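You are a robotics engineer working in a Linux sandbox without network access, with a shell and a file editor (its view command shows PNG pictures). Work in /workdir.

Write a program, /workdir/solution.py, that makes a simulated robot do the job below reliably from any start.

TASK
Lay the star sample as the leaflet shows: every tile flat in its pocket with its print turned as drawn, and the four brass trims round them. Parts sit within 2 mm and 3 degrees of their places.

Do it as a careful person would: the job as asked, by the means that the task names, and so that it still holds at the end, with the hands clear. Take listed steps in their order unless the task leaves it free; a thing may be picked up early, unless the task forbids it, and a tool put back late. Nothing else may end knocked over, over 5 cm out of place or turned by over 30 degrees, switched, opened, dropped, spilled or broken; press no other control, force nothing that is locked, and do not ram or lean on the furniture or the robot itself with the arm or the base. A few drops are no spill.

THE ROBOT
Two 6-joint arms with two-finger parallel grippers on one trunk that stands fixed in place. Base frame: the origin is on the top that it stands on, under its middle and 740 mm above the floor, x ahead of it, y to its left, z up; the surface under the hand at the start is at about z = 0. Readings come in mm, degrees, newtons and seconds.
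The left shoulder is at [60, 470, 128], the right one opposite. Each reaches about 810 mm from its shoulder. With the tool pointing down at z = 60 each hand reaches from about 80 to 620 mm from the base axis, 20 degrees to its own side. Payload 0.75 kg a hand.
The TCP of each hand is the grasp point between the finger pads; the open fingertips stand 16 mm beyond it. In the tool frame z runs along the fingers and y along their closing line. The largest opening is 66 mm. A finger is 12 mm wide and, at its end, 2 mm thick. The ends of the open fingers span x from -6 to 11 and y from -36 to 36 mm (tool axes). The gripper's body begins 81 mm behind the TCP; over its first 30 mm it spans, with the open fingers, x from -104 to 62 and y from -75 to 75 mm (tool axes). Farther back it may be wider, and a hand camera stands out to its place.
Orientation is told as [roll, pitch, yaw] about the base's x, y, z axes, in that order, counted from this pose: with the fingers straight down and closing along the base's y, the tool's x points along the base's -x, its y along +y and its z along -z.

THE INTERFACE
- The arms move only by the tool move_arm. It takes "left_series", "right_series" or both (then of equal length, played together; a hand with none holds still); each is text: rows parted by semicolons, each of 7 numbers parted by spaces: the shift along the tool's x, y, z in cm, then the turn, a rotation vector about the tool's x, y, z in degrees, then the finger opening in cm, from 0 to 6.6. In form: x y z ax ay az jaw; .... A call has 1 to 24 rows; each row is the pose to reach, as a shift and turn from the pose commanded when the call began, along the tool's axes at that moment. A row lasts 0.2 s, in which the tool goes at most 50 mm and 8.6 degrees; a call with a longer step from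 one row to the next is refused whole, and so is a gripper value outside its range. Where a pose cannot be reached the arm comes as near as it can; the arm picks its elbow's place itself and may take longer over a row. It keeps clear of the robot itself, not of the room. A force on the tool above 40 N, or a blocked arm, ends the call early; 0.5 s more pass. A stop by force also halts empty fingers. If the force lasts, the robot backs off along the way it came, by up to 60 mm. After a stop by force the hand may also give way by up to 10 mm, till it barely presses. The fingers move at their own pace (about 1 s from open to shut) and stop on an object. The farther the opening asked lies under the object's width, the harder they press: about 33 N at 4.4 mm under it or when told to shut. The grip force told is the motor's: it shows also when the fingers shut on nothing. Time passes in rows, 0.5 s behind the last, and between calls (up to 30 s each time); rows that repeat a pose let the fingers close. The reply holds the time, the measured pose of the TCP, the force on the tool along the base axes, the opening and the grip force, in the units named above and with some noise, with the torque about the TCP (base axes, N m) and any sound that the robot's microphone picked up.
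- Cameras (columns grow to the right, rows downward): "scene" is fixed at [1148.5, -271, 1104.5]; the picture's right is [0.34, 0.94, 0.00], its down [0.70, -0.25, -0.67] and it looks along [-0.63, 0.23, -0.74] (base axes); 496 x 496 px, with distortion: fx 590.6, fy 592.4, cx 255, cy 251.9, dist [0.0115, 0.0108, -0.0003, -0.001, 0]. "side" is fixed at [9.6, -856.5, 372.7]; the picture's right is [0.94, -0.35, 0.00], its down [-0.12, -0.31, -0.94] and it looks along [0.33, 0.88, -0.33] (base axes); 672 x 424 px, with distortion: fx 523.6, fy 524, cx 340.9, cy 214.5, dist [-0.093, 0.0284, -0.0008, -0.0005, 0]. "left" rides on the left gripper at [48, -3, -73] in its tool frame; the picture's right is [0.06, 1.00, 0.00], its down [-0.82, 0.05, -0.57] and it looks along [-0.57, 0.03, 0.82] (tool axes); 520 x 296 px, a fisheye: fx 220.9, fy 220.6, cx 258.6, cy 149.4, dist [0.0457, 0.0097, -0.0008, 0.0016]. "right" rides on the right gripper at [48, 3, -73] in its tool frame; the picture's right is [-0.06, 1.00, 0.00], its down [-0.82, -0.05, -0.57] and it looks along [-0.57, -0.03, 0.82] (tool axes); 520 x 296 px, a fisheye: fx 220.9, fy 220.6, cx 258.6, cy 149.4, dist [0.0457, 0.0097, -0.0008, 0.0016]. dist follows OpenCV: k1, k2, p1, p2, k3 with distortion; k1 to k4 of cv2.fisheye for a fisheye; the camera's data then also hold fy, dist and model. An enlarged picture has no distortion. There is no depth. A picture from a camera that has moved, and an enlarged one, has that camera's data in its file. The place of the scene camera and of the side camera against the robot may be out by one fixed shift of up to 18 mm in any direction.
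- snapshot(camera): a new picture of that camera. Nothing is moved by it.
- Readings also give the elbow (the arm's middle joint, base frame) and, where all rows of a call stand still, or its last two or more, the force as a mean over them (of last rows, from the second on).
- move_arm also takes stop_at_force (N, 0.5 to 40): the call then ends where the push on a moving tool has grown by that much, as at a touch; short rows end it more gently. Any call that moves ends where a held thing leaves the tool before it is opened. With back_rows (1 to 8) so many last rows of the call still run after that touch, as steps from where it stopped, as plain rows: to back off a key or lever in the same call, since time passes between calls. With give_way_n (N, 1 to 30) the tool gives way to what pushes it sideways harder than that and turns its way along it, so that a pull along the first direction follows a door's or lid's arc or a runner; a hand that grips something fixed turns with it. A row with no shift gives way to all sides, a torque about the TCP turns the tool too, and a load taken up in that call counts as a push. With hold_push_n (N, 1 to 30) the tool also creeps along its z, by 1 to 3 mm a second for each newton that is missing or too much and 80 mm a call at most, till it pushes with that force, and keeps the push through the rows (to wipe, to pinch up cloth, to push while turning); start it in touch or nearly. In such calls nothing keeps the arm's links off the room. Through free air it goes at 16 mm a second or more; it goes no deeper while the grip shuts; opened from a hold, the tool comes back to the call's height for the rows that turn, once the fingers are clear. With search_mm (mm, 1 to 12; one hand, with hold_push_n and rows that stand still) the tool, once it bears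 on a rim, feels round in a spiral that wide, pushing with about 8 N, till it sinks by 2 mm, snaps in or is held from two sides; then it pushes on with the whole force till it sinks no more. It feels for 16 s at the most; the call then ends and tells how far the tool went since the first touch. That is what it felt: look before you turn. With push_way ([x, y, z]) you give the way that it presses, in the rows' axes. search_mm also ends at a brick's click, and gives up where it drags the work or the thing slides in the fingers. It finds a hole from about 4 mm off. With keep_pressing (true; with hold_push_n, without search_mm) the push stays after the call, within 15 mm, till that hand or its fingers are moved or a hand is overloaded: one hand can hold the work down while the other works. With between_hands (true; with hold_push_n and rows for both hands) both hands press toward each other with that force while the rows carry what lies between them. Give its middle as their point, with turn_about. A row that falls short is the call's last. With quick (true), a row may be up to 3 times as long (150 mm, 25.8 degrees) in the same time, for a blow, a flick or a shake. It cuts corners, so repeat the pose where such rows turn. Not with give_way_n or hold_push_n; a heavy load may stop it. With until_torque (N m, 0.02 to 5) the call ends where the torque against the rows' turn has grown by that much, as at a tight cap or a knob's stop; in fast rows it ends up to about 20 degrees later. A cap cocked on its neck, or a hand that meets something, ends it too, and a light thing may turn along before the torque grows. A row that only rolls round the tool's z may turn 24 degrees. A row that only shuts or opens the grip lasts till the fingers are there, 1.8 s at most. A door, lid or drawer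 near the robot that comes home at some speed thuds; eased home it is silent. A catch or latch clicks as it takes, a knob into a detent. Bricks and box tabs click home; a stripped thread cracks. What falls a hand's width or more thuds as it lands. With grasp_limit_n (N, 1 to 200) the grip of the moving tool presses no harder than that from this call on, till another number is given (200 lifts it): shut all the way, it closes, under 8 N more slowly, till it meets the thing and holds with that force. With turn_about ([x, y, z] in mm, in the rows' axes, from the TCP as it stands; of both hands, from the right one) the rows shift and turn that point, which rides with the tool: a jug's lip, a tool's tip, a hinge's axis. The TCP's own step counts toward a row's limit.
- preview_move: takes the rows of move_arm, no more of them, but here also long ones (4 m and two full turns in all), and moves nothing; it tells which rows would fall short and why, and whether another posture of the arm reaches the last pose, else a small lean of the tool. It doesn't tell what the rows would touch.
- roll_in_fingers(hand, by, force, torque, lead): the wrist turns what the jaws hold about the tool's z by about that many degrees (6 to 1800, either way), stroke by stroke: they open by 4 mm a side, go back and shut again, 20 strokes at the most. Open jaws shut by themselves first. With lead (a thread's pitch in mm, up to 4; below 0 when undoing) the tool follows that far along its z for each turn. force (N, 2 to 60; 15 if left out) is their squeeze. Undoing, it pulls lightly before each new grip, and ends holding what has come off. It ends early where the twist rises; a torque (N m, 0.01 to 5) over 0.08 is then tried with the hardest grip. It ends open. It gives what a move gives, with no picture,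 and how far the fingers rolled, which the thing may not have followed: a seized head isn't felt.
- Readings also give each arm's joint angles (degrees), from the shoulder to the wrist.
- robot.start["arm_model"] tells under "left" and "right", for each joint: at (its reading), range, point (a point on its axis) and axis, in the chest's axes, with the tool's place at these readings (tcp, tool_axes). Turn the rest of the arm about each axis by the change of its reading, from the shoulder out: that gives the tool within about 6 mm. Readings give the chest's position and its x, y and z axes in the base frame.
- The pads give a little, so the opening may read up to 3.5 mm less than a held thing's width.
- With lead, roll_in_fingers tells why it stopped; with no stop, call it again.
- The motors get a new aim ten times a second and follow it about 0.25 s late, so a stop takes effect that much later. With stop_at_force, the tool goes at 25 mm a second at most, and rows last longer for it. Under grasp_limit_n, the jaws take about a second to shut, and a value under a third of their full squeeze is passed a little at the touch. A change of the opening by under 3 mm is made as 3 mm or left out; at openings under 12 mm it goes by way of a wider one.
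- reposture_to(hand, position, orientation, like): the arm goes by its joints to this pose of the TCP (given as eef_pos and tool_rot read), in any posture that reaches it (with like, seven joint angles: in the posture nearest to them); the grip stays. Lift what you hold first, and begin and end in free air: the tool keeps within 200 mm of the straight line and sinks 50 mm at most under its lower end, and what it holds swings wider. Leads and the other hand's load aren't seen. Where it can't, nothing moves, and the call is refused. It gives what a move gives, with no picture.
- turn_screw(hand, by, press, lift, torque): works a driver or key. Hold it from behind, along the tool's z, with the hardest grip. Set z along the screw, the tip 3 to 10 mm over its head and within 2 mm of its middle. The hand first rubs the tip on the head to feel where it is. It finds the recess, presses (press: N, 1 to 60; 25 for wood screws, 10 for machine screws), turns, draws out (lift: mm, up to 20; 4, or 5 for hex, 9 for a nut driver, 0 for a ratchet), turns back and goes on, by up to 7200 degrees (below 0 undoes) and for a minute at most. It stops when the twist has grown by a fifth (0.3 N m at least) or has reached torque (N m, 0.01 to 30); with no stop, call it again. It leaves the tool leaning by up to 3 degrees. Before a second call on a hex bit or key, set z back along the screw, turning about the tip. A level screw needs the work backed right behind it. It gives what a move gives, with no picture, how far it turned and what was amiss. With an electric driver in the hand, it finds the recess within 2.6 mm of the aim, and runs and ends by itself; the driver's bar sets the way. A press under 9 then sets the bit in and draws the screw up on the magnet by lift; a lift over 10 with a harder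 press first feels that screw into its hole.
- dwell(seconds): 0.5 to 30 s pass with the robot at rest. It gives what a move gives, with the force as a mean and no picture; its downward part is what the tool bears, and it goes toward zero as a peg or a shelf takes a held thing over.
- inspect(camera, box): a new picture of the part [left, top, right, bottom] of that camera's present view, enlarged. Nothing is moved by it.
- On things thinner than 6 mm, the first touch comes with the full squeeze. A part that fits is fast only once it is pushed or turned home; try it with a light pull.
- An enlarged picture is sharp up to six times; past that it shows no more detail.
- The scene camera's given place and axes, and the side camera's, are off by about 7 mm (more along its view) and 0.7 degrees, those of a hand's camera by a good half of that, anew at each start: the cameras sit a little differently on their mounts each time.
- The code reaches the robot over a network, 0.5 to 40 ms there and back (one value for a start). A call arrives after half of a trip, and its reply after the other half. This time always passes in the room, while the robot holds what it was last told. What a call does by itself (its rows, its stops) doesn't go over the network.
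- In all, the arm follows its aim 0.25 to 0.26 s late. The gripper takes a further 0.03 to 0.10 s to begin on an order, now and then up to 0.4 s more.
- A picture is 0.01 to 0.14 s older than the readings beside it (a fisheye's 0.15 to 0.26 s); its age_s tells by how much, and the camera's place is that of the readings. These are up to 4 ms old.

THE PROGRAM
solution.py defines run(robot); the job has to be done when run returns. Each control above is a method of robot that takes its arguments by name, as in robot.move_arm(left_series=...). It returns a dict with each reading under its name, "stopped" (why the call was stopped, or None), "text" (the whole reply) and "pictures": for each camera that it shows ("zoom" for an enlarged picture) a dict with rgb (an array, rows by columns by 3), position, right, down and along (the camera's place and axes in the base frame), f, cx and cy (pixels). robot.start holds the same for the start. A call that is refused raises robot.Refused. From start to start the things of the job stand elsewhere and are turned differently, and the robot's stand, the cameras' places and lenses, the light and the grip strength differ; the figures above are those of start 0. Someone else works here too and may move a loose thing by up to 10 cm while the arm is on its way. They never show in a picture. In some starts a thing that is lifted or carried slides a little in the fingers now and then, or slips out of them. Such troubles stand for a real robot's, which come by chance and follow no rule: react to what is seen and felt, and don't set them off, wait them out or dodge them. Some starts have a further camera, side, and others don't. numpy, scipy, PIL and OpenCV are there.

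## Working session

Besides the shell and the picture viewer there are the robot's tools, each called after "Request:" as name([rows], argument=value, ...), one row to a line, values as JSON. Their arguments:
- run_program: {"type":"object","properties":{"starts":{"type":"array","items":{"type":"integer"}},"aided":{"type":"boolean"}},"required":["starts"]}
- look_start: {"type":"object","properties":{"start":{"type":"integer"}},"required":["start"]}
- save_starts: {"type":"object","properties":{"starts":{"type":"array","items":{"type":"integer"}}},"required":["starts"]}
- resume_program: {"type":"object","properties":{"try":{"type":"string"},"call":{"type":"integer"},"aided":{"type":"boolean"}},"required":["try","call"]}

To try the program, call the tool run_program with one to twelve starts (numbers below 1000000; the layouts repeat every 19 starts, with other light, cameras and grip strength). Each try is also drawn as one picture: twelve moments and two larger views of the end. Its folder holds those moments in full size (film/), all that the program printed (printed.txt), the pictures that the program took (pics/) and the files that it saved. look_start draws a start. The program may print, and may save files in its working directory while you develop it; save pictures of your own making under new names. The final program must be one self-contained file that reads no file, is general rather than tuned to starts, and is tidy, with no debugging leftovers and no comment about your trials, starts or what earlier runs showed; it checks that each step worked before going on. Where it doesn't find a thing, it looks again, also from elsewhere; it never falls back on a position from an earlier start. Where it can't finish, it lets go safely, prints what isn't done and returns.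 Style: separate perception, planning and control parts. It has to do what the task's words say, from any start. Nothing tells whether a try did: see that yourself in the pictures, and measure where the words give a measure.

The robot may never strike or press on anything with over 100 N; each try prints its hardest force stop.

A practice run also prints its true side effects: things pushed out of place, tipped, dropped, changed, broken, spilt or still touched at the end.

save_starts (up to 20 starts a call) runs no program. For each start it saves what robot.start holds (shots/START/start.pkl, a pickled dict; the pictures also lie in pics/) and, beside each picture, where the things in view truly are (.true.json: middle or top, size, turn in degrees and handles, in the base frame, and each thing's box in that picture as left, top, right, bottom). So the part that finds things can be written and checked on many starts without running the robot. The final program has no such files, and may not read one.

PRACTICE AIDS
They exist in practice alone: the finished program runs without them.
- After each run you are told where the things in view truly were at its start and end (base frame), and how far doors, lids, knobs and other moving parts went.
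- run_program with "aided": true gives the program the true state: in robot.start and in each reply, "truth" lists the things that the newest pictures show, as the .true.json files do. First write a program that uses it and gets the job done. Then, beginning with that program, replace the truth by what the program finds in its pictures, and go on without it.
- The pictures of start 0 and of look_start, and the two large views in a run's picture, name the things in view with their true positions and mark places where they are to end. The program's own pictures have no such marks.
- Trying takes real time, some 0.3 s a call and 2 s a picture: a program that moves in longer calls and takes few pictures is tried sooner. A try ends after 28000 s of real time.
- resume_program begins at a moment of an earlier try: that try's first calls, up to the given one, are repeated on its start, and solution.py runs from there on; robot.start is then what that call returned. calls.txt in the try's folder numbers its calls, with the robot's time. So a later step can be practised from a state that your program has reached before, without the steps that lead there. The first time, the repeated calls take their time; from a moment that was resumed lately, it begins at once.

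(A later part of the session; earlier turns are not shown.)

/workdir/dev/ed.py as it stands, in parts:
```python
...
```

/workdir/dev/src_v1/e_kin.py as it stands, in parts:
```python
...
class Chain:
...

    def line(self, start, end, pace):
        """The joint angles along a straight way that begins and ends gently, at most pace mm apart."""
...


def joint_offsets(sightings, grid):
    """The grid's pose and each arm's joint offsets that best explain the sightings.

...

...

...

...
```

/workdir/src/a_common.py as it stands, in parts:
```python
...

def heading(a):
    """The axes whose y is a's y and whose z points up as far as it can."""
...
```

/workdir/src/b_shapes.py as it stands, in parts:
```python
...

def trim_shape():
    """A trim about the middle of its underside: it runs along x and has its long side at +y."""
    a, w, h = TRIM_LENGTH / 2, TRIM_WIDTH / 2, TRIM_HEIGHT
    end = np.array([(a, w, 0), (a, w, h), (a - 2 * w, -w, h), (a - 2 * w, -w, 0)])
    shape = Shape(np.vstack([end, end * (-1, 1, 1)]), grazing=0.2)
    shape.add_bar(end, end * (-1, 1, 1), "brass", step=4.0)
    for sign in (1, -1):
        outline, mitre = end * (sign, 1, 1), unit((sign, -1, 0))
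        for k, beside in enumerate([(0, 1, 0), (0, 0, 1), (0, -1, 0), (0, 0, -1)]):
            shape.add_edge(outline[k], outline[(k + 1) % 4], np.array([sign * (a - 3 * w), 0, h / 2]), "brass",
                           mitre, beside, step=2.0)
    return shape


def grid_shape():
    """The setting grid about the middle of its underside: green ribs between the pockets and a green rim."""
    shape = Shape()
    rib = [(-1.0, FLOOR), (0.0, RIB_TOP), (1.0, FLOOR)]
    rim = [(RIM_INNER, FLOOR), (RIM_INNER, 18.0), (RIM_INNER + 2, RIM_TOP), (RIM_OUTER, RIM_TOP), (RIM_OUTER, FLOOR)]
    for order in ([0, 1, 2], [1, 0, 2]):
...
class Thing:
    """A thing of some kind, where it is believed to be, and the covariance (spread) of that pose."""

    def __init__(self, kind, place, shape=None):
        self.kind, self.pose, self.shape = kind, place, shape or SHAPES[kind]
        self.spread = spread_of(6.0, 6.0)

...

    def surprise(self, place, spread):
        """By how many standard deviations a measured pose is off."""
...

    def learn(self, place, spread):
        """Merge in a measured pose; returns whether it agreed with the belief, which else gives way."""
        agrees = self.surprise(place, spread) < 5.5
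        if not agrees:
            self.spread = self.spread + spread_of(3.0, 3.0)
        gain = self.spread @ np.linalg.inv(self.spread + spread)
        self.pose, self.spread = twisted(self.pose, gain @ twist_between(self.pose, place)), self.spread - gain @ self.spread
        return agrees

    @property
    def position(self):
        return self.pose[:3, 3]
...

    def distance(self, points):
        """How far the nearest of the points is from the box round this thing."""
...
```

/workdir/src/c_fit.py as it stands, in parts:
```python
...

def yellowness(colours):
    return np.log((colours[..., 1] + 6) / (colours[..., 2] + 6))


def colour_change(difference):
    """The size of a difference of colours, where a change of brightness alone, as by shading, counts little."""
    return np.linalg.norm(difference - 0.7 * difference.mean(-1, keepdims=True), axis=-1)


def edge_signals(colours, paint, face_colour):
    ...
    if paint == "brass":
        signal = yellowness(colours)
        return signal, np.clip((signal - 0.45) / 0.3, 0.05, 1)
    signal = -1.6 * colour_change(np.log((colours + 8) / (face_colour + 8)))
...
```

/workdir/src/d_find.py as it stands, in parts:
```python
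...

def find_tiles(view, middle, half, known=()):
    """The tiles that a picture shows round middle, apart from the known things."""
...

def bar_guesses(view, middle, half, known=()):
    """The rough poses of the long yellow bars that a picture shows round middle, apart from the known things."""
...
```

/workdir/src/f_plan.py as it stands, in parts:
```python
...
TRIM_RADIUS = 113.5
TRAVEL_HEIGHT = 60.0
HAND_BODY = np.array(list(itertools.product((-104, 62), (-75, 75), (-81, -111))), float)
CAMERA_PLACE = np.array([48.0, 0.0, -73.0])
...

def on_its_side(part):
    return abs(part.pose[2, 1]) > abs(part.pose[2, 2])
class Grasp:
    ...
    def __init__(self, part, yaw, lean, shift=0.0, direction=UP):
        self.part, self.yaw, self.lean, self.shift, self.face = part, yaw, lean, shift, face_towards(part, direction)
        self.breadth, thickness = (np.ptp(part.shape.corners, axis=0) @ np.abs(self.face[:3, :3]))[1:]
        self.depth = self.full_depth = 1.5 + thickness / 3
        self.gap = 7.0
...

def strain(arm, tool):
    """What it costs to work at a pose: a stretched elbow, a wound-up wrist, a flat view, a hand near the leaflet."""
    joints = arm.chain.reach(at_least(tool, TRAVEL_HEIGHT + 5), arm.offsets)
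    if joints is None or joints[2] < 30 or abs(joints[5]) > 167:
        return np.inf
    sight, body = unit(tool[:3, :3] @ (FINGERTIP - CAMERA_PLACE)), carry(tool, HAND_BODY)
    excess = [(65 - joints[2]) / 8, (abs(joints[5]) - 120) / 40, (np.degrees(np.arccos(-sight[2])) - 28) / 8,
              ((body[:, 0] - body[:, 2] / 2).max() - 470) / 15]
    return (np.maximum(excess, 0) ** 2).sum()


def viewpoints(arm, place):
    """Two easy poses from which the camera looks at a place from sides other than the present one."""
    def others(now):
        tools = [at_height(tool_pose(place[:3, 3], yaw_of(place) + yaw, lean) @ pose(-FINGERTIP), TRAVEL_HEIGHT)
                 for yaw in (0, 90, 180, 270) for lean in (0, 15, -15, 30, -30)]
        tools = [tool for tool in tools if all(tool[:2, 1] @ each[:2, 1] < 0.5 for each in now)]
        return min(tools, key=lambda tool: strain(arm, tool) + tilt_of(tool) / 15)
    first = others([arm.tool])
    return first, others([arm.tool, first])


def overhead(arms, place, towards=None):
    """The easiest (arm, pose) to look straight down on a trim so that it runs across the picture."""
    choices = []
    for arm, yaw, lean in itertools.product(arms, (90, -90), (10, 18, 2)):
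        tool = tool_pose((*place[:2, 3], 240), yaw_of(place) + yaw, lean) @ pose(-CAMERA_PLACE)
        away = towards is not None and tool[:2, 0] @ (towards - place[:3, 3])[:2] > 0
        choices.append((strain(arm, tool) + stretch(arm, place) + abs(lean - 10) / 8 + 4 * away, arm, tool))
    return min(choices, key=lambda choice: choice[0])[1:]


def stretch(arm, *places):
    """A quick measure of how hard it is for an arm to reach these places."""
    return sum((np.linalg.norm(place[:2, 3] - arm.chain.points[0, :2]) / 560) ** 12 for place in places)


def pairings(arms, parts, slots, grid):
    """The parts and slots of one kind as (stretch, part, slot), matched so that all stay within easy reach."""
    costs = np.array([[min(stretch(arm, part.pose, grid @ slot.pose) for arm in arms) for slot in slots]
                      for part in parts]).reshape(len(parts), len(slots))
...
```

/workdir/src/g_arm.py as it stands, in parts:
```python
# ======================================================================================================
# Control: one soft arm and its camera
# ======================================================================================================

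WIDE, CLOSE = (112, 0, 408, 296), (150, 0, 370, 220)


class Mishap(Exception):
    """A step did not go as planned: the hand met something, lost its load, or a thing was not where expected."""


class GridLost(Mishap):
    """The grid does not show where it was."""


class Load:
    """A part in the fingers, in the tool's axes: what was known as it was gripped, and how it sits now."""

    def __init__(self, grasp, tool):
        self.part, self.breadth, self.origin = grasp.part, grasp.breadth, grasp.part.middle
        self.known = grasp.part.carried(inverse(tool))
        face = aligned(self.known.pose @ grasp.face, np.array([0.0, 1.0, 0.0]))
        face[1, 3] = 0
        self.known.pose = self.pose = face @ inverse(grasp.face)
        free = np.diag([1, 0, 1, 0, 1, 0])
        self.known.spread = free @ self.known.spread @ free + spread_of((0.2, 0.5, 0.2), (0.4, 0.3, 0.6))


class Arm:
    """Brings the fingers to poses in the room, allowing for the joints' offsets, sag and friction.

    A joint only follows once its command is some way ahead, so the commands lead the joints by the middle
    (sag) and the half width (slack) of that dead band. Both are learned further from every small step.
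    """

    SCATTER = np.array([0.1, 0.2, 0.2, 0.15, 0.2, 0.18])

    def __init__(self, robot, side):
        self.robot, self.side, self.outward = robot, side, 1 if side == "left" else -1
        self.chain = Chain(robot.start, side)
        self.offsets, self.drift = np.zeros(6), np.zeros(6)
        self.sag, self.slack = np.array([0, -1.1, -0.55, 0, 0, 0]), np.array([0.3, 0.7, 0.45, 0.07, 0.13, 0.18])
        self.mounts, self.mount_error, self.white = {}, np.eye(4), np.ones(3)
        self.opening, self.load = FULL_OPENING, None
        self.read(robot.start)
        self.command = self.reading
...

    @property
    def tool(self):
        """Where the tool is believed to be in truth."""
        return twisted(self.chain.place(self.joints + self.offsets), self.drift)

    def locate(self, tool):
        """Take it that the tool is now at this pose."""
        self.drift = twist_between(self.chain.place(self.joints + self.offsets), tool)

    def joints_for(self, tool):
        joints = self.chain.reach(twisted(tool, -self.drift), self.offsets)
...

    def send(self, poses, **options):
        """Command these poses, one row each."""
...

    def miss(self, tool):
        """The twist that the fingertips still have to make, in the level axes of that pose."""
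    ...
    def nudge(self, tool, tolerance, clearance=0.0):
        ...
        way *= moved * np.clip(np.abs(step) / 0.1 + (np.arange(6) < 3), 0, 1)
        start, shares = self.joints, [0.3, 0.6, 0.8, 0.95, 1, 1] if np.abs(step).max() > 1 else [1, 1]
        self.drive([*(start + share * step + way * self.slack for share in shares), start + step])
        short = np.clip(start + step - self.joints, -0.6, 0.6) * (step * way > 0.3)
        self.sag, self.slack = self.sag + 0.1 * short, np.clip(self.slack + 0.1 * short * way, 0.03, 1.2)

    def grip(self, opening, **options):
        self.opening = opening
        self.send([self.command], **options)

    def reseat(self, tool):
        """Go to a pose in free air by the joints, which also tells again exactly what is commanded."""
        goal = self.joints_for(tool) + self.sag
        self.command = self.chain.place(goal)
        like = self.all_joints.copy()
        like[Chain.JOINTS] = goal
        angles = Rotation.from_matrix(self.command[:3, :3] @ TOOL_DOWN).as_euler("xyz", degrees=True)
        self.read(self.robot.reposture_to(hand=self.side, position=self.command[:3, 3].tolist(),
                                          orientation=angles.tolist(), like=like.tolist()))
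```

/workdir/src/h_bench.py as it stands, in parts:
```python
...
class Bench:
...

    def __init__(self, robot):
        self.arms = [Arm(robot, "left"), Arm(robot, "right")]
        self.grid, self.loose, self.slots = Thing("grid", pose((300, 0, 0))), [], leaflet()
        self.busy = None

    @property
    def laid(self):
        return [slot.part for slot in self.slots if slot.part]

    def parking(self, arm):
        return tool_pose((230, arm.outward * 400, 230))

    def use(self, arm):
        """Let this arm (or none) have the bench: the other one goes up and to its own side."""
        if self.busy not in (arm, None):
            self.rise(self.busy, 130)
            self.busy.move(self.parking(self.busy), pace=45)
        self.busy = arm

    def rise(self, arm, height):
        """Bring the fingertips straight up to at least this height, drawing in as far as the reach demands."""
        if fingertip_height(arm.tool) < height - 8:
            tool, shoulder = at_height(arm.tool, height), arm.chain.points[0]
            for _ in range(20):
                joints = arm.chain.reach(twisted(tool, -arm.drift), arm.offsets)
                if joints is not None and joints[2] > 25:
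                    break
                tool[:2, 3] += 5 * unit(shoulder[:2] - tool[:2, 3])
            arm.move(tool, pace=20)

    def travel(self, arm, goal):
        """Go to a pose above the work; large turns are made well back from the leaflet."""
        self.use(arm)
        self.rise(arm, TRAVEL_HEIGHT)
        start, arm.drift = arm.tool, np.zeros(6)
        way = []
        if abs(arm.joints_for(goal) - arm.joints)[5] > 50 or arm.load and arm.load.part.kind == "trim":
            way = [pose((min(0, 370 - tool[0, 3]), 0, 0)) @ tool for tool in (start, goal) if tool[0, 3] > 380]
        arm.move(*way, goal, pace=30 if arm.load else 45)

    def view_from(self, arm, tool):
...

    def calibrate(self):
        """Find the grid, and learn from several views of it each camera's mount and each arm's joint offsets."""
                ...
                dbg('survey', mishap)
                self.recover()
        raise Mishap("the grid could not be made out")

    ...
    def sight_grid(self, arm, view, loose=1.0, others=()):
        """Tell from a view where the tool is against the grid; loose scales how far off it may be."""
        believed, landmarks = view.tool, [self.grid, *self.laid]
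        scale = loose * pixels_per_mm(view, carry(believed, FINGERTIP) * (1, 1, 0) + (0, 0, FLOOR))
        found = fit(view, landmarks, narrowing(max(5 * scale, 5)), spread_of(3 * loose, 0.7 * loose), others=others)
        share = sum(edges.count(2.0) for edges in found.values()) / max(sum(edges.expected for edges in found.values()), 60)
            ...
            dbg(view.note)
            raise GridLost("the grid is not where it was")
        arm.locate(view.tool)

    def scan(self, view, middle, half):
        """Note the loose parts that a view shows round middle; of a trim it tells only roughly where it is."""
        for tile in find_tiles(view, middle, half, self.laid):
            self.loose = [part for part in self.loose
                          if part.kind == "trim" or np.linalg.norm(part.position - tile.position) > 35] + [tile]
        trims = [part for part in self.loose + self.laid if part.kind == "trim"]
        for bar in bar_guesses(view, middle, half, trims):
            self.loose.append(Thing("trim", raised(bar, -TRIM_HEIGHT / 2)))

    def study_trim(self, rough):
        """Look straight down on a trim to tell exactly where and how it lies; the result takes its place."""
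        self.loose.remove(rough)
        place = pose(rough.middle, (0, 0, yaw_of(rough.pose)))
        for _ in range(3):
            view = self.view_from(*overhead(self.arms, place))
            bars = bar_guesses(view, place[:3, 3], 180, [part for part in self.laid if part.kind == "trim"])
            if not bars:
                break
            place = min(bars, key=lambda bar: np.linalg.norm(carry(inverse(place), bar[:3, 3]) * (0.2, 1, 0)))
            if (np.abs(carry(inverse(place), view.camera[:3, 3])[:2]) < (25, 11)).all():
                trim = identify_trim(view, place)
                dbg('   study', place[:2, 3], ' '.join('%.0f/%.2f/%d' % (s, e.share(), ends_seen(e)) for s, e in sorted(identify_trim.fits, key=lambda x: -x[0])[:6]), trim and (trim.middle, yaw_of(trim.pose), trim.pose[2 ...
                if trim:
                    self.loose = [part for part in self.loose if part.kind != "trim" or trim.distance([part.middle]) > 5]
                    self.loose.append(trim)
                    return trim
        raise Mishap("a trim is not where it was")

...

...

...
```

```bash
cd /workdir/dev; cp -r ../src src_v2
cat > e7.py <<'E'
from ed import *
# ---- common
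sub('a_','''def heading(a):''','''def bearing(a):
    """Which way a's y axis points, seen from above."""
    return np.degrees(np.arctan2(a[1, 1], a[0, 1]))


def heading(a):''')
# ---- shapes
cut('b_','def trim_shape():','def grid_shape','''def trim_shape():
    """A trim about the middle of its underside: it runs along x and has its long side at +y.

    Its chamfers show now as brass and now as a gleam, so its edges are taken to run along their middles.
    """
    def end_outline(inset):
        a, w, low, high = TRIM_LENGTH / 2 - inset, TRIM_WIDTH / 2 - inset, inset, TRIM_HEIGHT - inset
        return np.array([(a, w, low), (a, w, high), (a - 2 * w, -w, high), (a - 2 * w, -w, low)])
    shape, end = Shape(np.vstack([end_outline(0), end_outline(0) * (-1, 1, 1)]), grazing=0.2), end_outline(0.25)
    shape.add_bar(end, end * (-1, 1, 1), "brass", step=4.0)
    for sign in (1, -1):
        outline, mitre = end * (sign, 1, 1), unit((sign, -1, 0))
        inside = np.array([sign * (TRIM_LENGTH / 2 - 1.5 * TRIM_WIDTH), 0, TRIM_HEIGHT / 2])
        for k, beside in enumerate([(0, 1, 0), (0, 0, 1), (0, -1, 0), (0, 0, -1)]):
            shape.add_edge(outline[k], outline[(k + 1) % 4], inside, "brass", mitre, beside, step=2.0)
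    return shape


''')
sub('b_','''    """A thing of some kind, where it is believed to be, and the covariance (spread) of that pose."""
''','''    """A thing of some kind, where it is believed to be, and the covariance (spread) of that pose.

    A rough trim has only been seen as a yellow bar: which way round it lies is not known yet.
    """
''')
sub('b_','''    def __init__(self, kind, place, shape=None):
        self.kind, self.pose, self.shape = kind, place, shape or SHAPES[kind]
''','''    def __init__(self, kind, place, shape=None, rough=False):
        self.kind, self.pose, self.shape, self.rough = kind, place, shape or SHAPES[kind], rough
''')
cut('b_','    def surprise(','    @property','''    def learn(self, place, spread):
        """Merge in a measured pose; returns whether it agreed with the belief, which else gives way."""
        gap = twist_between(self.pose, place)
        agrees = gap @ np.linalg.solve(self.spread + spread, gap) < 30
        if not agrees:
            self.spread = self.spread + spread_of(3.0, 3.0)
        gain = self.spread @ np.linalg.inv(self.spread + spread)
        self.pose, self.spread = twisted(self.pose, gain @ gap), self.spread - gain @ self.spread
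        return agrees

''')
sub('b_','''    def distance(self, points):''','''    @property
    def bottom(self):
        return self.corners[:, 2].min()

    def distance(self, points):''')
# ---- fit
sub('c_','''def yellowness(colours):
    return np.log((colours[..., 1] + 6) / (colours[..., 2] + 6))
''','''def yellowness(colours):
    return np.log((colours[..., 1] + 6) / (colours[..., 2] + 6))


def without_glare(colours):
    """Very bright colours, less the white that glare has added."""
    return np.maximum(colours - np.maximum(colours[..., 1:2] - 170, 0), 0)
''')
sub('c_','''        signal = yellowness(colours)
''','''        signal = yellowness(without_glare(colours))
''')
# ---- kinematics
cut('e_','    def line(','def joint_offsets','''    def span(self, joints):
        """How far out from the shoulder the tool is."""
        return np.linalg.norm(self.place(joints)[:2, 3] - self.points[0, :2])

    def drawn_in(self, target, joints):
        """The joint angles near these that reach target, drawn toward the shoulder as far as need be; or None."""
        inward = np.r_[unit(self.points[0, :2] - target[:2, 3]), 0]
        for distance in np.arange(0.0, 120.0, 4.0):
            found = self.solve(pose(distance * inward) @ target, joints)
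            if found is not None and found[2] > 20 and np.abs(found - joints).max() < 90:
                return found
        return None

    def line(self, start, end, pace):
        """The joint angles, at most pace mm apart, along a straight way that begins and ends gently.

        The tool turns about the vertical and changes its lean evenly, so what it holds level stays level.
        """
        a, b = self.place(start), self.place(end)
        spin = self.forward((start + end) / 2)[1][5] @ (end - start)
        spin += wrapped(bearing(b) - bearing(a) - spin)
        shift, tip = b[:3, 3] - a[:3, 3], twist_between(a, pose(turn=-spin * UP) @ b)[3:]
        turn = max(abs(spin) + np.linalg.norm(tip), np.abs(end - start)[[0, 5]].sum())
        count = int(max(np.linalg.norm(shift) / pace, turn / 7.0)) + 1
        speeds = np.r_[0.5, np.ones(count - 1), 0.4, 0.1] if count > 1 else np.ones(1)
        path = []
        for share in np.cumsum(speeds[:-1]) / speeds.sum():
            tool = twisted(twisted(a, share * np.r_[shift, tip]), np.r_[0, 0, 0, share * spin * UP])
            path.append(self.drawn_in(tool, start + share * (end - start)))
        return [*path, end]


''')
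# ---- arm
cut('g_','class Load:','    def __init__(self, robot, side)','''class Load:
    """A part in the fingers, in the tool's axes: what was known as it was gripped, and how it sits now.

    Its refuge is a pose of the tool at which it can be let go, over a surface at the height floor.
    """

    def __init__(self, grasp, tool):
        self.part, self.breadth, self.opening = grasp.part, grasp.breadth, grasp.opening
        self.refuge, self.floor = tool, grasp.part.bottom
        self.known = grasp.part.carried(inverse(tool))
        face = aligned(self.known.pose @ grasp.face, np.array([0.0, 1.0, 0.0]))
        face[1, 3] = 0
        self.known.pose = self.pose = face @ inverse(grasp.face)
        free = np.diag([1, 0, 1, 0, 1, 0])
        self.known.spread = free @ self.known.spread @ free + spread_of((0.2, 0.5, 0.2), (0.4, 0.3, 0.6))


class Arm:
    """Brings the fingers to poses in the room, allowing for the joints' offsets, sag and friction.

    A joint only follows once its command is some way ahead, so the commands lead the joints by the middle
    (sag) and the half width (slack) of that dead band. Both are learned further from every small step.
    """

    SCATTER = np.array([0.08, 0.14, 0.18, 0.15, 0.2, 0.18])

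''')
sub('g_','np.array([0, -1.1, -0.55, 0, 0, 0]), np.array([0.3, 0.7, 0.45, 0.07, 0.13, 0.18])','np.array([0, -1.1, -0.58, 0, 0, 0]), np.array([0.3, 0.66, 0.43, 0.07, 0.13, 0.18])')
cut('g_','    def locate(','    def joints_for','''    @property
    def holds(self):
        return self.load is not None and abs(self.width - self.load.breadth + 1) < 2.5

    def locate(self, tool):
        """Take it that the tool is now at this pose."""
        self.drift = twist_between(self.chain.place(self.joints + self.offsets), tool)

''')
cut('g_','    def send(','    def miss','''    def lead(self, joints, way=0.0):
        """The pose to command for these angles when the joints move this way; the shoulder lags more far out."""
        far = np.eye(6)[1] * (self.chain.span(joints) - 450) / 100
        return self.chain.place(joints + self.sag - 0.28 * far + way * (self.slack + 0.1 * far))

    def call(self, control, **arguments):
        try:
            reply = control(**arguments)
        except self.robot.Refused as refusal:
            raise Mishap(str(refusal)) from refusal
        self.read(reply)
        if reply["stopped"]:
            self.command = self.lead(self.joints)
            raise Mishap(reply["stopped"])

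    def send(self, poses):
        """Command these poses, one row each."""
        for first in range(0, len(poses), 24):
            part, back = poses[first:first + 24], inverse(self.command)
            twists = [twist_between(np.eye(4), back @ each) for each in part]
            rows = [" ".join(f"{v:.4f}" for v in (*t[:3] / 10, *t[3:], self.opening / 10)) for t in twists]
            self.call(self.robot.move_arm, **{f"{self.side}_series": "; ".join(rows)})
            self.command = part[-1]

    def move(self, *tools, pace=30.0):
        """Move the tool through these poses on straight lines."""
        path, way, rows = [self.joints], np.zeros(6), []
        for tool in tools:
            path += self.chain.line(path[-1], self.joints_for(tool), pace)
        if any(joints is None for joints in path):
            raise Mishap("the way is out of reach")
        for before, after in zip(path, path[1:]):
            way = np.where(np.abs(after - before) > 0.01, np.sign(after - before), way)
            rows += [self.lead(joints, way) for joints in ([after] if rows else [before, after])]
        self.send([*rows, rows[-1], self.lead(path[-1])])

''')
cut('g_','        start, shares = self.joints','XXXX' if 0 else None,'''        start, shares = self.joints, [0.3, 0.6, 0.8, 0.95, 1, 1] if np.abs(step).max() > 1 else [1, 1]
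        self.send([*(self.lead(start + share * step, way) for share in shares), self.lead(start + step)])
        short = 0.12 * np.clip(start + step - self.joints, -0.6, 0.6) * (step * way > 0.2)
        self.sag, self.slack = self.sag + short, np.clip(self.slack + short * way, 0.03, 1.2)

    def grip(self, opening):
        self.opening = opening
        self.send([self.command])

    def reseat(self, tool):
        """Go to a pose in free air by the joints, which also tells again exactly what is commanded."""
        like = self.all_joints.copy()
        like[Chain.JOINTS] = self.joints_for(tool)
        command = self.lead(like[Chain.JOINTS])
        angles = Rotation.from_matrix(command[:3, :3] @ TOOL_DOWN).as_euler("xyz", degrees=True)
        self.call(self.robot.reposture_to, hand=self.side, position=command[:3, 3].tolist(),
                  orientation=angles.tolist(), like=like.tolist())
        self.command = command


''')
E
python3 e7.py; cat t5.py; python3 - <<'E'
import pickle
log=pickle.load(open('/workdir/runs/019_start1/log.pkl','rb'))
print(log[0][2]['arm_model']['left']['range']); print([ (n,r['stopped']) for n,k,r,t in log if n=='reposture_to'])
E
```

```text
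from lib import *
class R: pass
for K in range(19):
    r=R(); r.start=pickle.load(open(f'/workdir/shots/{K}/start.pkl','rb')); tr=json.load(open(f'/workdir/shots/{K}/pics/000_scene.true.json'))['things']
    b=Bench(r); b.grid.pose=pose((*tr[0]['centre'][:2],0),(0,0,wrapped(tr[0]['yaw'],90)))
    b.loose=[Thing(t['name'].split()[0],pose((*t['centre'][:2],12),(0,0,t['yaw']+180*('centre' in t['name'])))) for t in tr[1:]]
    gy=b.grid.position[1]
    b.loose+=[Thing('point',pose((449,[t for t in b.loose][-1].position[1],12)))]+[Thing('trim',pose((342,gy+s*y,12),(0,0,90-90*s))) for s in (1,-1) for y in (350,395)]
    out=[];t=time.time()
    for step in (2,3,4,5,6):
        for _ in range(4):
            kind=[s.kind for s in b.slots if s.step==step][0]
            pairs=[p for p in pairings(b.arms,[p for p in b.loose if p.kind==kind],[s for s in b.slots if s.kind==kind and not s.part],b.grid.pose) if p[2].step==step]
            if not pairs: out.append('none'); continue
            _,part,slot=pairs[0]; pl=[b.grid.pose@p for p in slot.places()]; c=best_grasp(b.arms,part,pl,b.loose)
            b.loose.remove(part); slot.part=part
            if not c: out.append('FAIL'); continue
            a,g,k=c; T=crown(Thing(kind,pl[k]))@inverse(crown(part))@g.tool
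            out.append('%s%d/%.0f%s'%(a.side[0],g.lean,strain(a,T),'' if g.gap==7 else 'g%.0f'%g.gap))
    print(K,' '.join(out),'%.0fs'%(time.time()-t))
[[-175.0, 175.0], [-104.0, 70.0], [0.0, 0.0], [2.0, 178.0], [-175.0, 175.0], [-105.0, 126.0], [-175.0, 175.0]]
[('reposture_to', None), ('reposture_to', None)]
```

```bash
cd /workdir/dev; cat > e8.py <<'E'
from ed import *
# ---------------- find
cut('d_','def find_tiles(','def bar_guesses','''def shows_print(view, tile):
    """Whether the two halves of a tile differ in colour as they should, as far as they show."""
    if "navy" not in tile.shape.spots:
        return True
    cover = view.cover([])
    light, navy = (face_colour(view, tile, paint, cover, 1.0) for paint in ("light", "navy"))
    if light is None or navy is None:
        return True
    contrast = yellowness(light) - yellowness(navy)
    return contrast > 0.6 if tile.kind == "centre" else 0 < contrast < 0.9


def find_tiles(view, middle, half, laid=()):
    """The tiles that a picture shows round middle, apart from the laid ones."""
    tiles = []
    for tile in tile_guesses(Plan(view, FLOOR + TILE_HEIGHT, middle, half, 2.0)):
        if all(np.linalg.norm(tile.position - part.position) > 7 for part in laid):
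            scale = pixels_per_mm(view, tile.position)
            edges = refine_loose(view, tile, [], [max(2.5, scale * reach) for reach in (5, 4, 2.5, 1.5, 1)], 12.0, 6.0)
            if edges.share() > 0.6 and edges.expected > 0.6 * len(tile.shape.point):
                tiles.append(tile)
    return tiles


def misfit(view, part, place, others):
    """How far a part's upper corners show from those of its place, along and across it; inf if it does not show."""
    reaches = narrowing(4 * pixels_per_mm(view, part.position))
    if refine_loose(view, part, others, reaches, 3.0, 4.0).share(1.6) < 0.6 or not shows_print(view, part):
        return np.full(2, np.inf)
    upper, camera = part.shape.corners[part.shape.corners[:, 2] > 0], carry(inverse(place), view.camera[:3, 3])
    rays = carry(inverse(place) @ part.pose, upper) - camera
    return np.abs(camera + rays * (upper - camera)[:, 2:] / rays[:, 2:] - upper).max(0)[:2]


''')
# ---------------- plan
sub('f_','''TRAVEL_HEIGHT = 60.0
''','''TRAVEL_HEIGHT, MEETING_HEIGHT = 60.0, 72.0
LEANS = (0, 10, -10, 18, -18, 26, -26, 33, -33)
''')
sub('f_','''        self.breadth, thickness = (np.ptp''','''        self.breadth, self.thickness = (np.ptp''')
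sub('f_','1.5 + thickness / 3','1.5 + self.thickness / 3')
sub('f_','''    @property
    def tool(self):
        return self.tool_at(self.part.pose)
''','''    def tool_over(self, spot):
        """The tool's pose when the part rests on a level spot with the gripped face up."""
        return self.tool_at(raised(spot, self.thickness) @ inverse(self.face))

    @property
    def tool(self):
        return self.tool_at(self.part.pose)
''')
cut('f_','def strain(',None,'''def strain(arm, tool):
    """What it costs to work at a pose: a stretched elbow, a wound-up wrist, a flat view, a hand near the leaflet.

    A pose at which something has gone wrong before costs more, so that the next try is made another way.
    """
    joints = arm.chain.reach(at_least(tool, TRAVEL_HEIGHT + 5), arm.offsets)
    if joints is None or joints[2] < 30 or abs(joints[5]) > 167:
        return np.inf
    sight, body = unit(tool[:3, :3] @ (FINGERTIP - CAMERA_PLACE)), carry(tool, HAND_BODY)
    excess = [(65 - joints[2]) / 8, (abs(joints[5]) - 120) / 40, (np.degrees(np.arccos(-sight[2])) - 28) / 8,
              ((body[:, 0] - body[:, 2] / 2).max() - 470) / 15]
    failed = sum((np.abs(twist_between(tool, each)) < (20, 20, 60, 8, 8, 25)).all() for each in arm.troubles)
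    return (np.maximum(excess, 0) ** 2).sum() + 3 * failed


def stretch(arm, *places):
    """A quick measure of how hard it is for an arm to reach these places."""
    return sum((np.linalg.norm(place[:2, 3] - arm.chain.points[0, :2]) / 560) ** 12 for place in places)


def cheapest(choices):
    """The rest of the choice that begins with the least cost, or None if none can be done."""
    cost, *choice = min(choices, key=lambda choice: choice[0], default=[np.inf])
    return choice if cost < np.inf else None


def overhead(arms, place, height=240.0, yaws=(90, -90), towards=None):
    """The easiest (arm, pose), the first arm for choice, to look straight down on a place; or None.

    With the usual yaws the place's x runs across the picture. The view opens to the side of towards, if it can.
    """
    choices = []
    for (order, arm), yaw, lean in itertools.product(enumerate(arms), yaws, (10, 18, 2, -8)):
        tool = tool_pose((*place[:2, 3], height), yaw_of(place) + yaw, lean) @ pose(-CAMERA_PLACE)
        away = towards is not None and tool[:2, 0] @ (towards - place[:3, 3])[:2] > 0
        choices.append((strain(arm, tool) + stretch(arm, place) + abs(lean - 10) / 6 + 4 * away + order, arm, tool))
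    return cheapest(choices)


def best_press(arms, place):
    """The easiest (arm, pose) to set the fingertips on a place, or None."""
    tools = [(lean, tool_pose(place[:3, 3], yaw_of(place) + yaw, lean) @ pose(-FINGERTIP))
             for yaw in (0, 90, 180, 270) for lean in LEANS]
    return cheapest((strain(arm, tool) + (lean / 12) ** 2, arm, tool) for arm in arms for lean, tool in tools)


def pairings(arms, parts, slots, grid, first=None):
    """The parts and slots of one kind as (part, slot) for the next step, matched so that all stay within easy reach.

    The part first, if there is one, gets a slot of that step and heads the list.
    """
    costs = np.array([[min(stretch(arm, part.pose, grid @ slot.pose) for arm in arms) for slot in slots]
                      for part in parts]).reshape(len(parts), len(slots))
    due, urgent = np.array([slot.step == slots[0].step for slot in slots]), np.array([part is first for part in parts])
    pairs = [(parts[i], slots[j]) for i, j in zip(*linear_sum_assignment(costs - 1e4 * np.outer(1 + urgent, due)))
             if due[j]]
    return sorted(pairs, key=lambda pair: (pair[0] is not first, stretch(arms[0], pair[0].pose)))


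def best_grasp(arms, part, places, obstacles):
    """The easiest (arm, grasp, index of a place) to bring a part to one of these poses, or None."""
    choices, is_trim = [], part.kind == "trim"
    ways = itertools.product((0, 180), (0, 25, -25, 45, -45)) if is_trim else [(yaw, 0) for yaw in (0, 90, 180, 270)]
    for (yaw, shift), lean in itertools.product(ways, LEANS):
        grasp = Grasp(part, yaw, lean, shift)
        cost = grasp.make_room(obstacles) + (lean / 12) ** 2 + (shift / 15) ** 2
        for arm in arms:
            if stretch(arm, part.pose) < 25 and cost < min([choice[0] for choice in choices], default=np.inf):
                taking = cost + strain(arm, grasp.tool) + (strain(arm, grasp.end_view) / 2 if is_trim else 0)
                choices += [(taking + strain(arm, grasp.tool_at(place)), arm, grasp, k)
                            for k, place in enumerate(places) if taking < np.inf]
    return cheapest(choices)


def leads_on(arms, kind, spot, places):
    """Whether a part that is put down at a spot can be brought from there to one of these poses."""
    return best_grasp(arms, Thing(kind, spot), places, []) is not None


def best_handover(arms, trim, middle, spots, obstacles):
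    """The easiest way to stand a lying trim up: (giver, its grasp, the trim's meeting pose, taker, its grasp, spot).

    The hands meet over middle, each tilted halfway to its own side, and hold the trim side by side. A trim that
    has toppled off its board has its top turned away from the middle, so that face is the one to come up.
    """
    choices, top = [], (0, np.sign(trim.position[1] - middle[1]), 0) @ trim.pose[:3, :3]
    for (giver, taker), yaw, lean, shift in itertools.product((arms, arms[::-1]), (0, 180), LEANS[:5], (18, -18)):
        first, direction = Grasp(trim, yaw, lean, shift), unit(UP + (0, taker.outward, 0))
        taking = first.make_room(obstacles) + strain(giver, first.tool) + strain(giver, first.end_view) / 2
        for turn in (0, 180) if taking < np.inf else ():
            face = pose((*middle[:2], MEETING_HEIGHT), (45 * taker.outward, 0, 0)) @ pose(turn=turn * UP)
            meeting = face @ inverse(first.face)
            giving = taking + (lean / 6) ** 2 + strain(giver, first.tool_at(meeting))
            giving += 8 * (direction @ meeting[:3, :3] @ top < 0)
            for second in (Grasp(Thing("trim", meeting), each, 0, -shift, direction) for each in (0, 180)):
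                passing = giving + strain(taker, second.tool)
                choices += [(passing + strain(taker, second.tool_over(spot)), giver, first, meeting, taker, second, spot)
                            for spot in spots if passing < np.inf]
    return cheapest(choices)


''')
sub('g_','''        self.opening, self.load = FULL_OPENING, None
''','''        self.opening, self.load, self.troubles = FULL_OPENING, None, []
''')
# ---------------- bench
cut('h_','    def __init__(self, robot)','    def calibrate','''    def __init__(self, robot):
        self.arms = [Arm(robot, "left"), Arm(robot, "right")]
        self.grid, self.loose, self.slots = Thing("grid", pose((300, 0, 0))), [], leaflet()
        self.busy, self.boards = None, []

    @property
    def laid(self):
        return [slot.part for slot in self.slots if slot.part]

    @property
    def obstacles(self):
        block = Shape(list(itertools.product((-RIM_OUTER, RIM_OUTER), (-RIM_OUTER, RIM_OUTER), (0, RIB_TOP))))
        return [*self.loose, *self.laid, Thing("grid", self.grid.pose, block)]

    @property
    def busy_first(self):
        return sorted(self.arms, key=lambda arm: arm is not self.busy)

    def on_grid(self, part):
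        return np.abs(carry(inverse(self.grid.pose), part.middle)[:2]).max() < RIM_OUTER

    def is_clear(self, part, place, margin):
        """Whether a part would keep this far from all other loose ones in that pose."""
        outline = carry(place, part.shape.point)
        return all(other.distance(outline) > margin for other in self.loose if other is not part)

    def spots(self, part):
        """The free poses in which a part can be put down for a while: before or behind the grid, or on a board."""
        away = RIM_OUTER + (35 if part.kind == "trim" else 55)
        middle = np.mean([board[1] for board in self.boards] or [0.0])
        spots = [pose((x, middle, 0), (0, 0, 90)) for x in self.grid.position[0] + (-away, away) if 105 < x < 465]
        spots += [pose((*board, BOARD_TOP)) for board in self.boards]
        block = self.obstacles[-1]
        return [spot @ pose(turn=turn * UP) for spot in spots for turn in (0, 180)
                if self.is_clear(part, spot, 15) and block.distance(carry(spot, part.shape.point) * (1, 1, 0)) > 12]

    def parking(self, arm):
        return tool_pose((230, arm.outward * 400, 230))

    def use(self, arm):
        """Let this arm (or none) have the bench: the other one goes up and to its own side."""
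        if self.busy not in (arm, None):
            self.park(self.busy)
        self.busy = arm

    def park(self, arm):
        self.rise(arm, 130)
        arm.move(self.parking(arm), pace=45)

    def rise(self, arm, height):
        """Bring the fingertips straight up to at least this height, drawing in as far as the reach demands."""
        if fingertip_height(arm.tool) < height - 8:
            joints = arm.chain.drawn_in(twisted(at_height(arm.tool, height), -arm.drift), arm.joints + arm.offsets)
            if joints is None:
                raise Mishap("the hand cannot be raised")
            arm.move(twisted(arm.chain.place(joints), arm.drift), pace=20)

    def travel(self, arm, goal, opening=None):
        """Go to a pose above the work; large turns are made well back from the leaflet."""
        self.use(arm)
        self.rise(arm, TRAVEL_HEIGHT)
        arm.drift, arm.opening, way = np.zeros(6), opening or arm.opening, []
        if abs(arm.joints_for(goal) - arm.joints)[5] > 50 or arm.load and arm.load.part.kind == "trim":
            way = [pose((370 - tool[0, 3], 0, 0)) @ tool for tool in (arm.tool, goal) if tool[0, 3] > 380]
        arm.move(*way, goal, pace=30 if arm.load else 45)

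    def view_from(self, arm, tool, box=WIDE):
        self.travel(arm, tool, FULL_OPENING)
        return arm.look(box)

    def view_down(self, place, box=WIDE, **way):
        """A view from straight above a place; the arm that took it is the busy one."""
        choice = overhead(self.busy_first, place, **way)
        if choice is None:
            raise Mishap("a place cannot be looked at")
        return self.view_from(*choice, box)

''')
sub('h_','''                self.recover()
''','''                self.free_hands()
''')
sub('h_','''        """Tell from a view where the tool is against the grid; loose scales how far off it may be."""''','''        """Tell from a view where the tool is against the grid; loose scales how far off it may be.

        Returns the Edges of the grid and of each laid part.
        """''')
sub('h_','''            raise GridLost("the grid is not where it was")
        arm.locate(view.tool)
''','''            raise GridLost("the grid is not where it was")
        arm.locate(view.tool)
        return found
''')
cut('h_','    def scan(',None,'''    def scan(self, view, middle, half):
        """Note the loose parts that a view shows round middle; returns those that were not known yet."""
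        new = []
        for tile in find_tiles(view, middle, half, self.laid):
            same = [part for part in self.loose
                    if part.kind == tile.kind and np.linalg.norm((part.position - tile.position)[:2]) < 20]
            self.loose = [part for part in self.loose if part not in same] + [tile]
            new += [] if same else [tile]
        trims = [part for part in self.loose + self.laid if part.kind == "trim"]
        bars = [Thing("trim", raised(bar, -TRIM_HEIGHT / 2), rough=True) for bar in bar_guesses(view, middle, half, trims)]
        self.loose += bars
        return new + bars

    def study_trim(self, trim):
        """Look straight down on a rough trim to tell exactly where and how it lies; forget it if it is not there."""
        place = pose(trim.middle, (0, 0, yaw_of(trim.pose)))
        for side in (None, None, 1, -1):
            view = self.view_down(place, towards=side and carry(place, (0, side, 0)))
            known = [part for part in self.loose + self.laid if part.kind == "trim" and not part.rough]
            bars = bar_guesses(view, place[:3, 3], 180, known)
            if not bars:
                self.loose.remove(trim)
                return
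            place = min(bars, key=lambda bar: np.linalg.norm(carry(inverse(place), bar[:3, 3]) * (0.2, 1, 0)))
            trim.pose = raised(place, -TRIM_HEIGHT / 2)
            if (np.abs(carry(inverse(place), view.camera[:3, 3])[:2]) < (25, 11)).all():
                seen = identify_trim(view, place, known)
                dbg('   study', place[:2, 3], ' '.join('%.0f/%.2f/%d' % (s, e.share(), ends_seen(e)) for s, e in sorted(identify_trim.fits, key=lambda x: -x[0])[:6]), seen and (seen.middle, round(yaw_of(seen.pose), 1), seen.pose[2, :3]))
                if seen:
                    trim.pose, trim.spread, trim.rough = seen.pose, seen.spread, False
                    self.loose = [part for part in self.loose if not part.rough or trim.distance([part.middle]) > 5]
                    return

    def missing(self, kind):
        wanted = sum(slot.kind == kind and not slot.part for slot in self.slots)
        return wanted - sum(part.kind == kind for part in self.loose)

    def search(self, kinds):
        """Look over the bench, the likeliest places first, till enough parts of these kinds are known."""
        for x, y in ((220, 245), (220, 380), (140, 160), (320, 300), (140, 330), (300, 130), (260, 520), (200, 10)):
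            for arm in self.busy_first:
                if all(self.missing(kind) <= 0 for kind in kinds):
                    return
                spot = np.array([x, self.grid.position[1] + arm.outward * y, 250])
                self.scan(self.view_from(arm, tool_pose(spot)), spot + (110, 0, 0), 240)

    def survey(self):
        """Find all the tiles; the middle of those on either side is the middle of a board."""
        self.search(["centre", "point", "corner"])
        for side in (1, -1):
            row = [part.position[:2] for part in self.loose
                   if part.kind != "trim" and side * (part.position - self.grid.position)[1] > 0]
            self.boards += [np.median(row, 0)] if len(row) > 4 else []

    def gather(self, kind):
        """The loose parts of one kind whose poses are known, looked for first if there are too few."""
        for _ in range(2):
            self.search([kind])
            while rough := [part for part in self.loose if part.kind == kind and part.rough]:
                pass
        return [part for part in self.loose if part.kind == kind and not part.rough]

    def look_for(self, part):
        """Look down on where a part was last; returns what is found anew of its kind near there, or None."""
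        self.loose = [each for each in self.loose if each is not part]
        place = pose(part.middle, (0, 0, yaw_of(part.pose)))
        for yaws in ((90, -90), (0, 180)):
            view = self.view_down(place, yaws=yaws)
            found = [each for each in self.scan(view, place[:3, 3], 200) if each.kind == part.kind]
            if found:
                found = min(found, key=lambda each: np.linalg.norm(each.middle - part.middle))
                if found.rough:
                    self.study_trim(found)
                return found if found in self.loose else None
        return None

    def doubtful(self):
        """The slots whose parts do not show in their places in views of the whole sample."""
        unseen = [slot for slot in self.slots if slot.part]
        for yaw, height in ((90, 300), (0, 300), (180, 280), (-90, 280)):
            if unseen:
                view = self.view_down(self.grid.pose, height=height, yaws=(yaw,))
                found = self.sight_grid(self.busy, view, 1.5)
                dbg('   overview', ' '.join('%.2f' % (found[slot.part].count(1.6) / max(found[slot.part].expected, 30)) for slot in unseen))
                unseen = [slot for slot in unseen if found[slot.part].count(1.6) < 0.7 * max(found[slot.part].expected, 30)]
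        return unseen

    def free_hands(self):
        """After a mishap: get both hands up into free air and make sure of what they are commanded."""
        for arm in self.busy_first[::-1]:
            if not arm.holds and arm.load:
                arm.load, arm.opening = None, arm.load.opening
            try:
                self.rise(arm, TRAVEL_HEIGHT + 10)
            except Mishap as mishap:
                print(f"The {arm.side} hand did not rise freely: {mishap}")
            arm.reseat(at_least(arm.tool, TRAVEL_HEIGHT + 15) if arm is self.busy else self.parking(arm))


''')
cut('h_','''        for _ in range(2):
            self.search([kind])''','''        return [part for part in self.loose if part.kind == kind and not part.rough]''','''        for _ in range(2):
            self.search([kind])
            for part in sorted(self.loose, key=lambda part: stretch(self.busy_first[0], part.pose)):
                if part.kind == kind and part.rough and part in self.loose:
                    self.study_trim(part)
            if kind != "trim" or self.missing(kind) <= 0:
                break
''')
open('/workdir/src/i_hands.py','w').write('''# ======================================================================================================
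# Control: taking parts and laying them
# ======================================================================================================

class Hands:
    """What the hands do with one part, steered by their cameras."""

    def __init__(self, bench):
        self.bench = bench

    def servo(self, arm, sight, aim, tolerance, hover=0.0, capture=np.inf, tries=14):
        """Look and nudge in turn till the fingertips are at aim(); the tolerance widens as the tries go by.

        The hand stays hover mm above that while it is farther off to the side, or turned more, than capture.
        """
        tolerance = np.array(tolerance, float)
        for count in range(tries):
            self.note = ''
            sight()
            miss = arm.miss(aim())
            dbg('      miss', miss, self.note)
            if (np.abs(miss) <= tolerance * (1 + count / tries)).all():
                return
            arm.nudge(aim(), tolerance, 0.0 if (np.abs(miss[[0, 1, 5]]) < capture).all() else hover)
        raise Mishap("the hand does not settle")

    def sight_part(self, arm, part, box, reach):
        """Correct a loose part's pose from a new picture; reach is how many mm it may be off."""
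        bench, view, seen, before = self.bench, arm.look(box), copy.copy(part), part.pose
        if bench.on_grid(part):
            bench.sight_grid(arm, view, others=[part])
        others = [thing for thing in bench.loose + bench.laid if thing is not part and thing.top > part.top - 3]
        scale = pixels_per_mm(view, carry(view.tool, FINGERTIP) * (1, 1, 0) + UP * part.top)
        edges = refine_loose(view, seen, others, narrowing(reach * scale), reach, 4.0)
        moved = np.linalg.norm(seen.position - part.position)
        if edges.share(1.8) < 0.55 or moved > 2.5 * reach or not shows_print(view, seen):
            dbg('lost part %.2f' % edges.share(1.8), twist_between(before, seen.pose))
            raise Mishap(f"a {part.kind} part is not where it was")
        part.spread = part.spread + spread_of(reach / 9, reach / 30)
        part.learn(seen.pose, edges.spread)
        if part.kind != "trim" and tilt_of(part.pose) < 4:
            part.learn(aligned(part.pose, UP), spread_of(100.0, (0.4, 0.4, 100.0)))
        self.note = 'part %.2f seen %s -> %s z %.1f tilt %.1f' % (edges.share(1.8), twist_between(before, seen.pose), twist_between(before, part.pose)[[0, 1, 2]], part.bottom, tilt_of(part.pose))

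    def sight_load(self, arm):
        """Measure how the part sits in the fingers; returns the view, in which the part hides what is behind it."""
        if not arm.holds:
            raise Mishap("the part is not in the fingers")
        load = arm.load
        view = arm.look(WIDE if load.part.kind == "trim" else CLOSE)
        for reach, give in ((8, 2.0), (30, 6.0)):
            seen = Thing(load.part.kind, view.tool @ load.pose)
            spread = spread_of((2 * give, 1.0, 2 * give), (0.5, give, 1.0), view.tool[:3, :3])
            edges = fit(view, [seen], narrowing(reach), free={seen: spread})[seen]
            if edges.share(1.8) > 0.6:
                break
        else:
            dbg('held', edges.share(1.8))
            raise Mishap("the part cannot be made out in the fingers")
        part = load.known.carried(view.tool)
        if not part.learn(seen.pose, edges.spread):
            dbg('SLID', twist_between(load.known.pose, inverse(view.tool) @ part.pose))
            load.known = part.carried(inverse(view.tool))
        load.pose = inverse(view.tool) @ part.pose
        self.note = 'held %.2f seen %s -> %s' % (edges.share(1.8), twist_between(load.known.pose, inverse(view.tool) @ seen.pose), twist_between(load.known.pose, load.pose)[[0, 1, 2, 4]])
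        view.riders.append(carry(load.pose, part.shape.corners))
        return view

    def sight_both(self, arm, loose):
        view = self.sight_load(arm)
        self.bench.sight_grid(arm, view, loose)
        self.note += ' ' + view.note

    def take(self, arm, grasp):
        """Pick up a loose part; a trim's end is looked at first, to tell where its middle is."""
        bench, part = self.bench, grasp.part
        is_trim, height = part.kind == "trim", max(TRAVEL_HEIGHT, part.top + 30)
        if is_trim:
            bench.travel(arm, at_least(grasp.end_view, height), FULL_OPENING)
            self.sight_part(arm, part, CLOSE, 10.0)
            dbg('   end', self.note)
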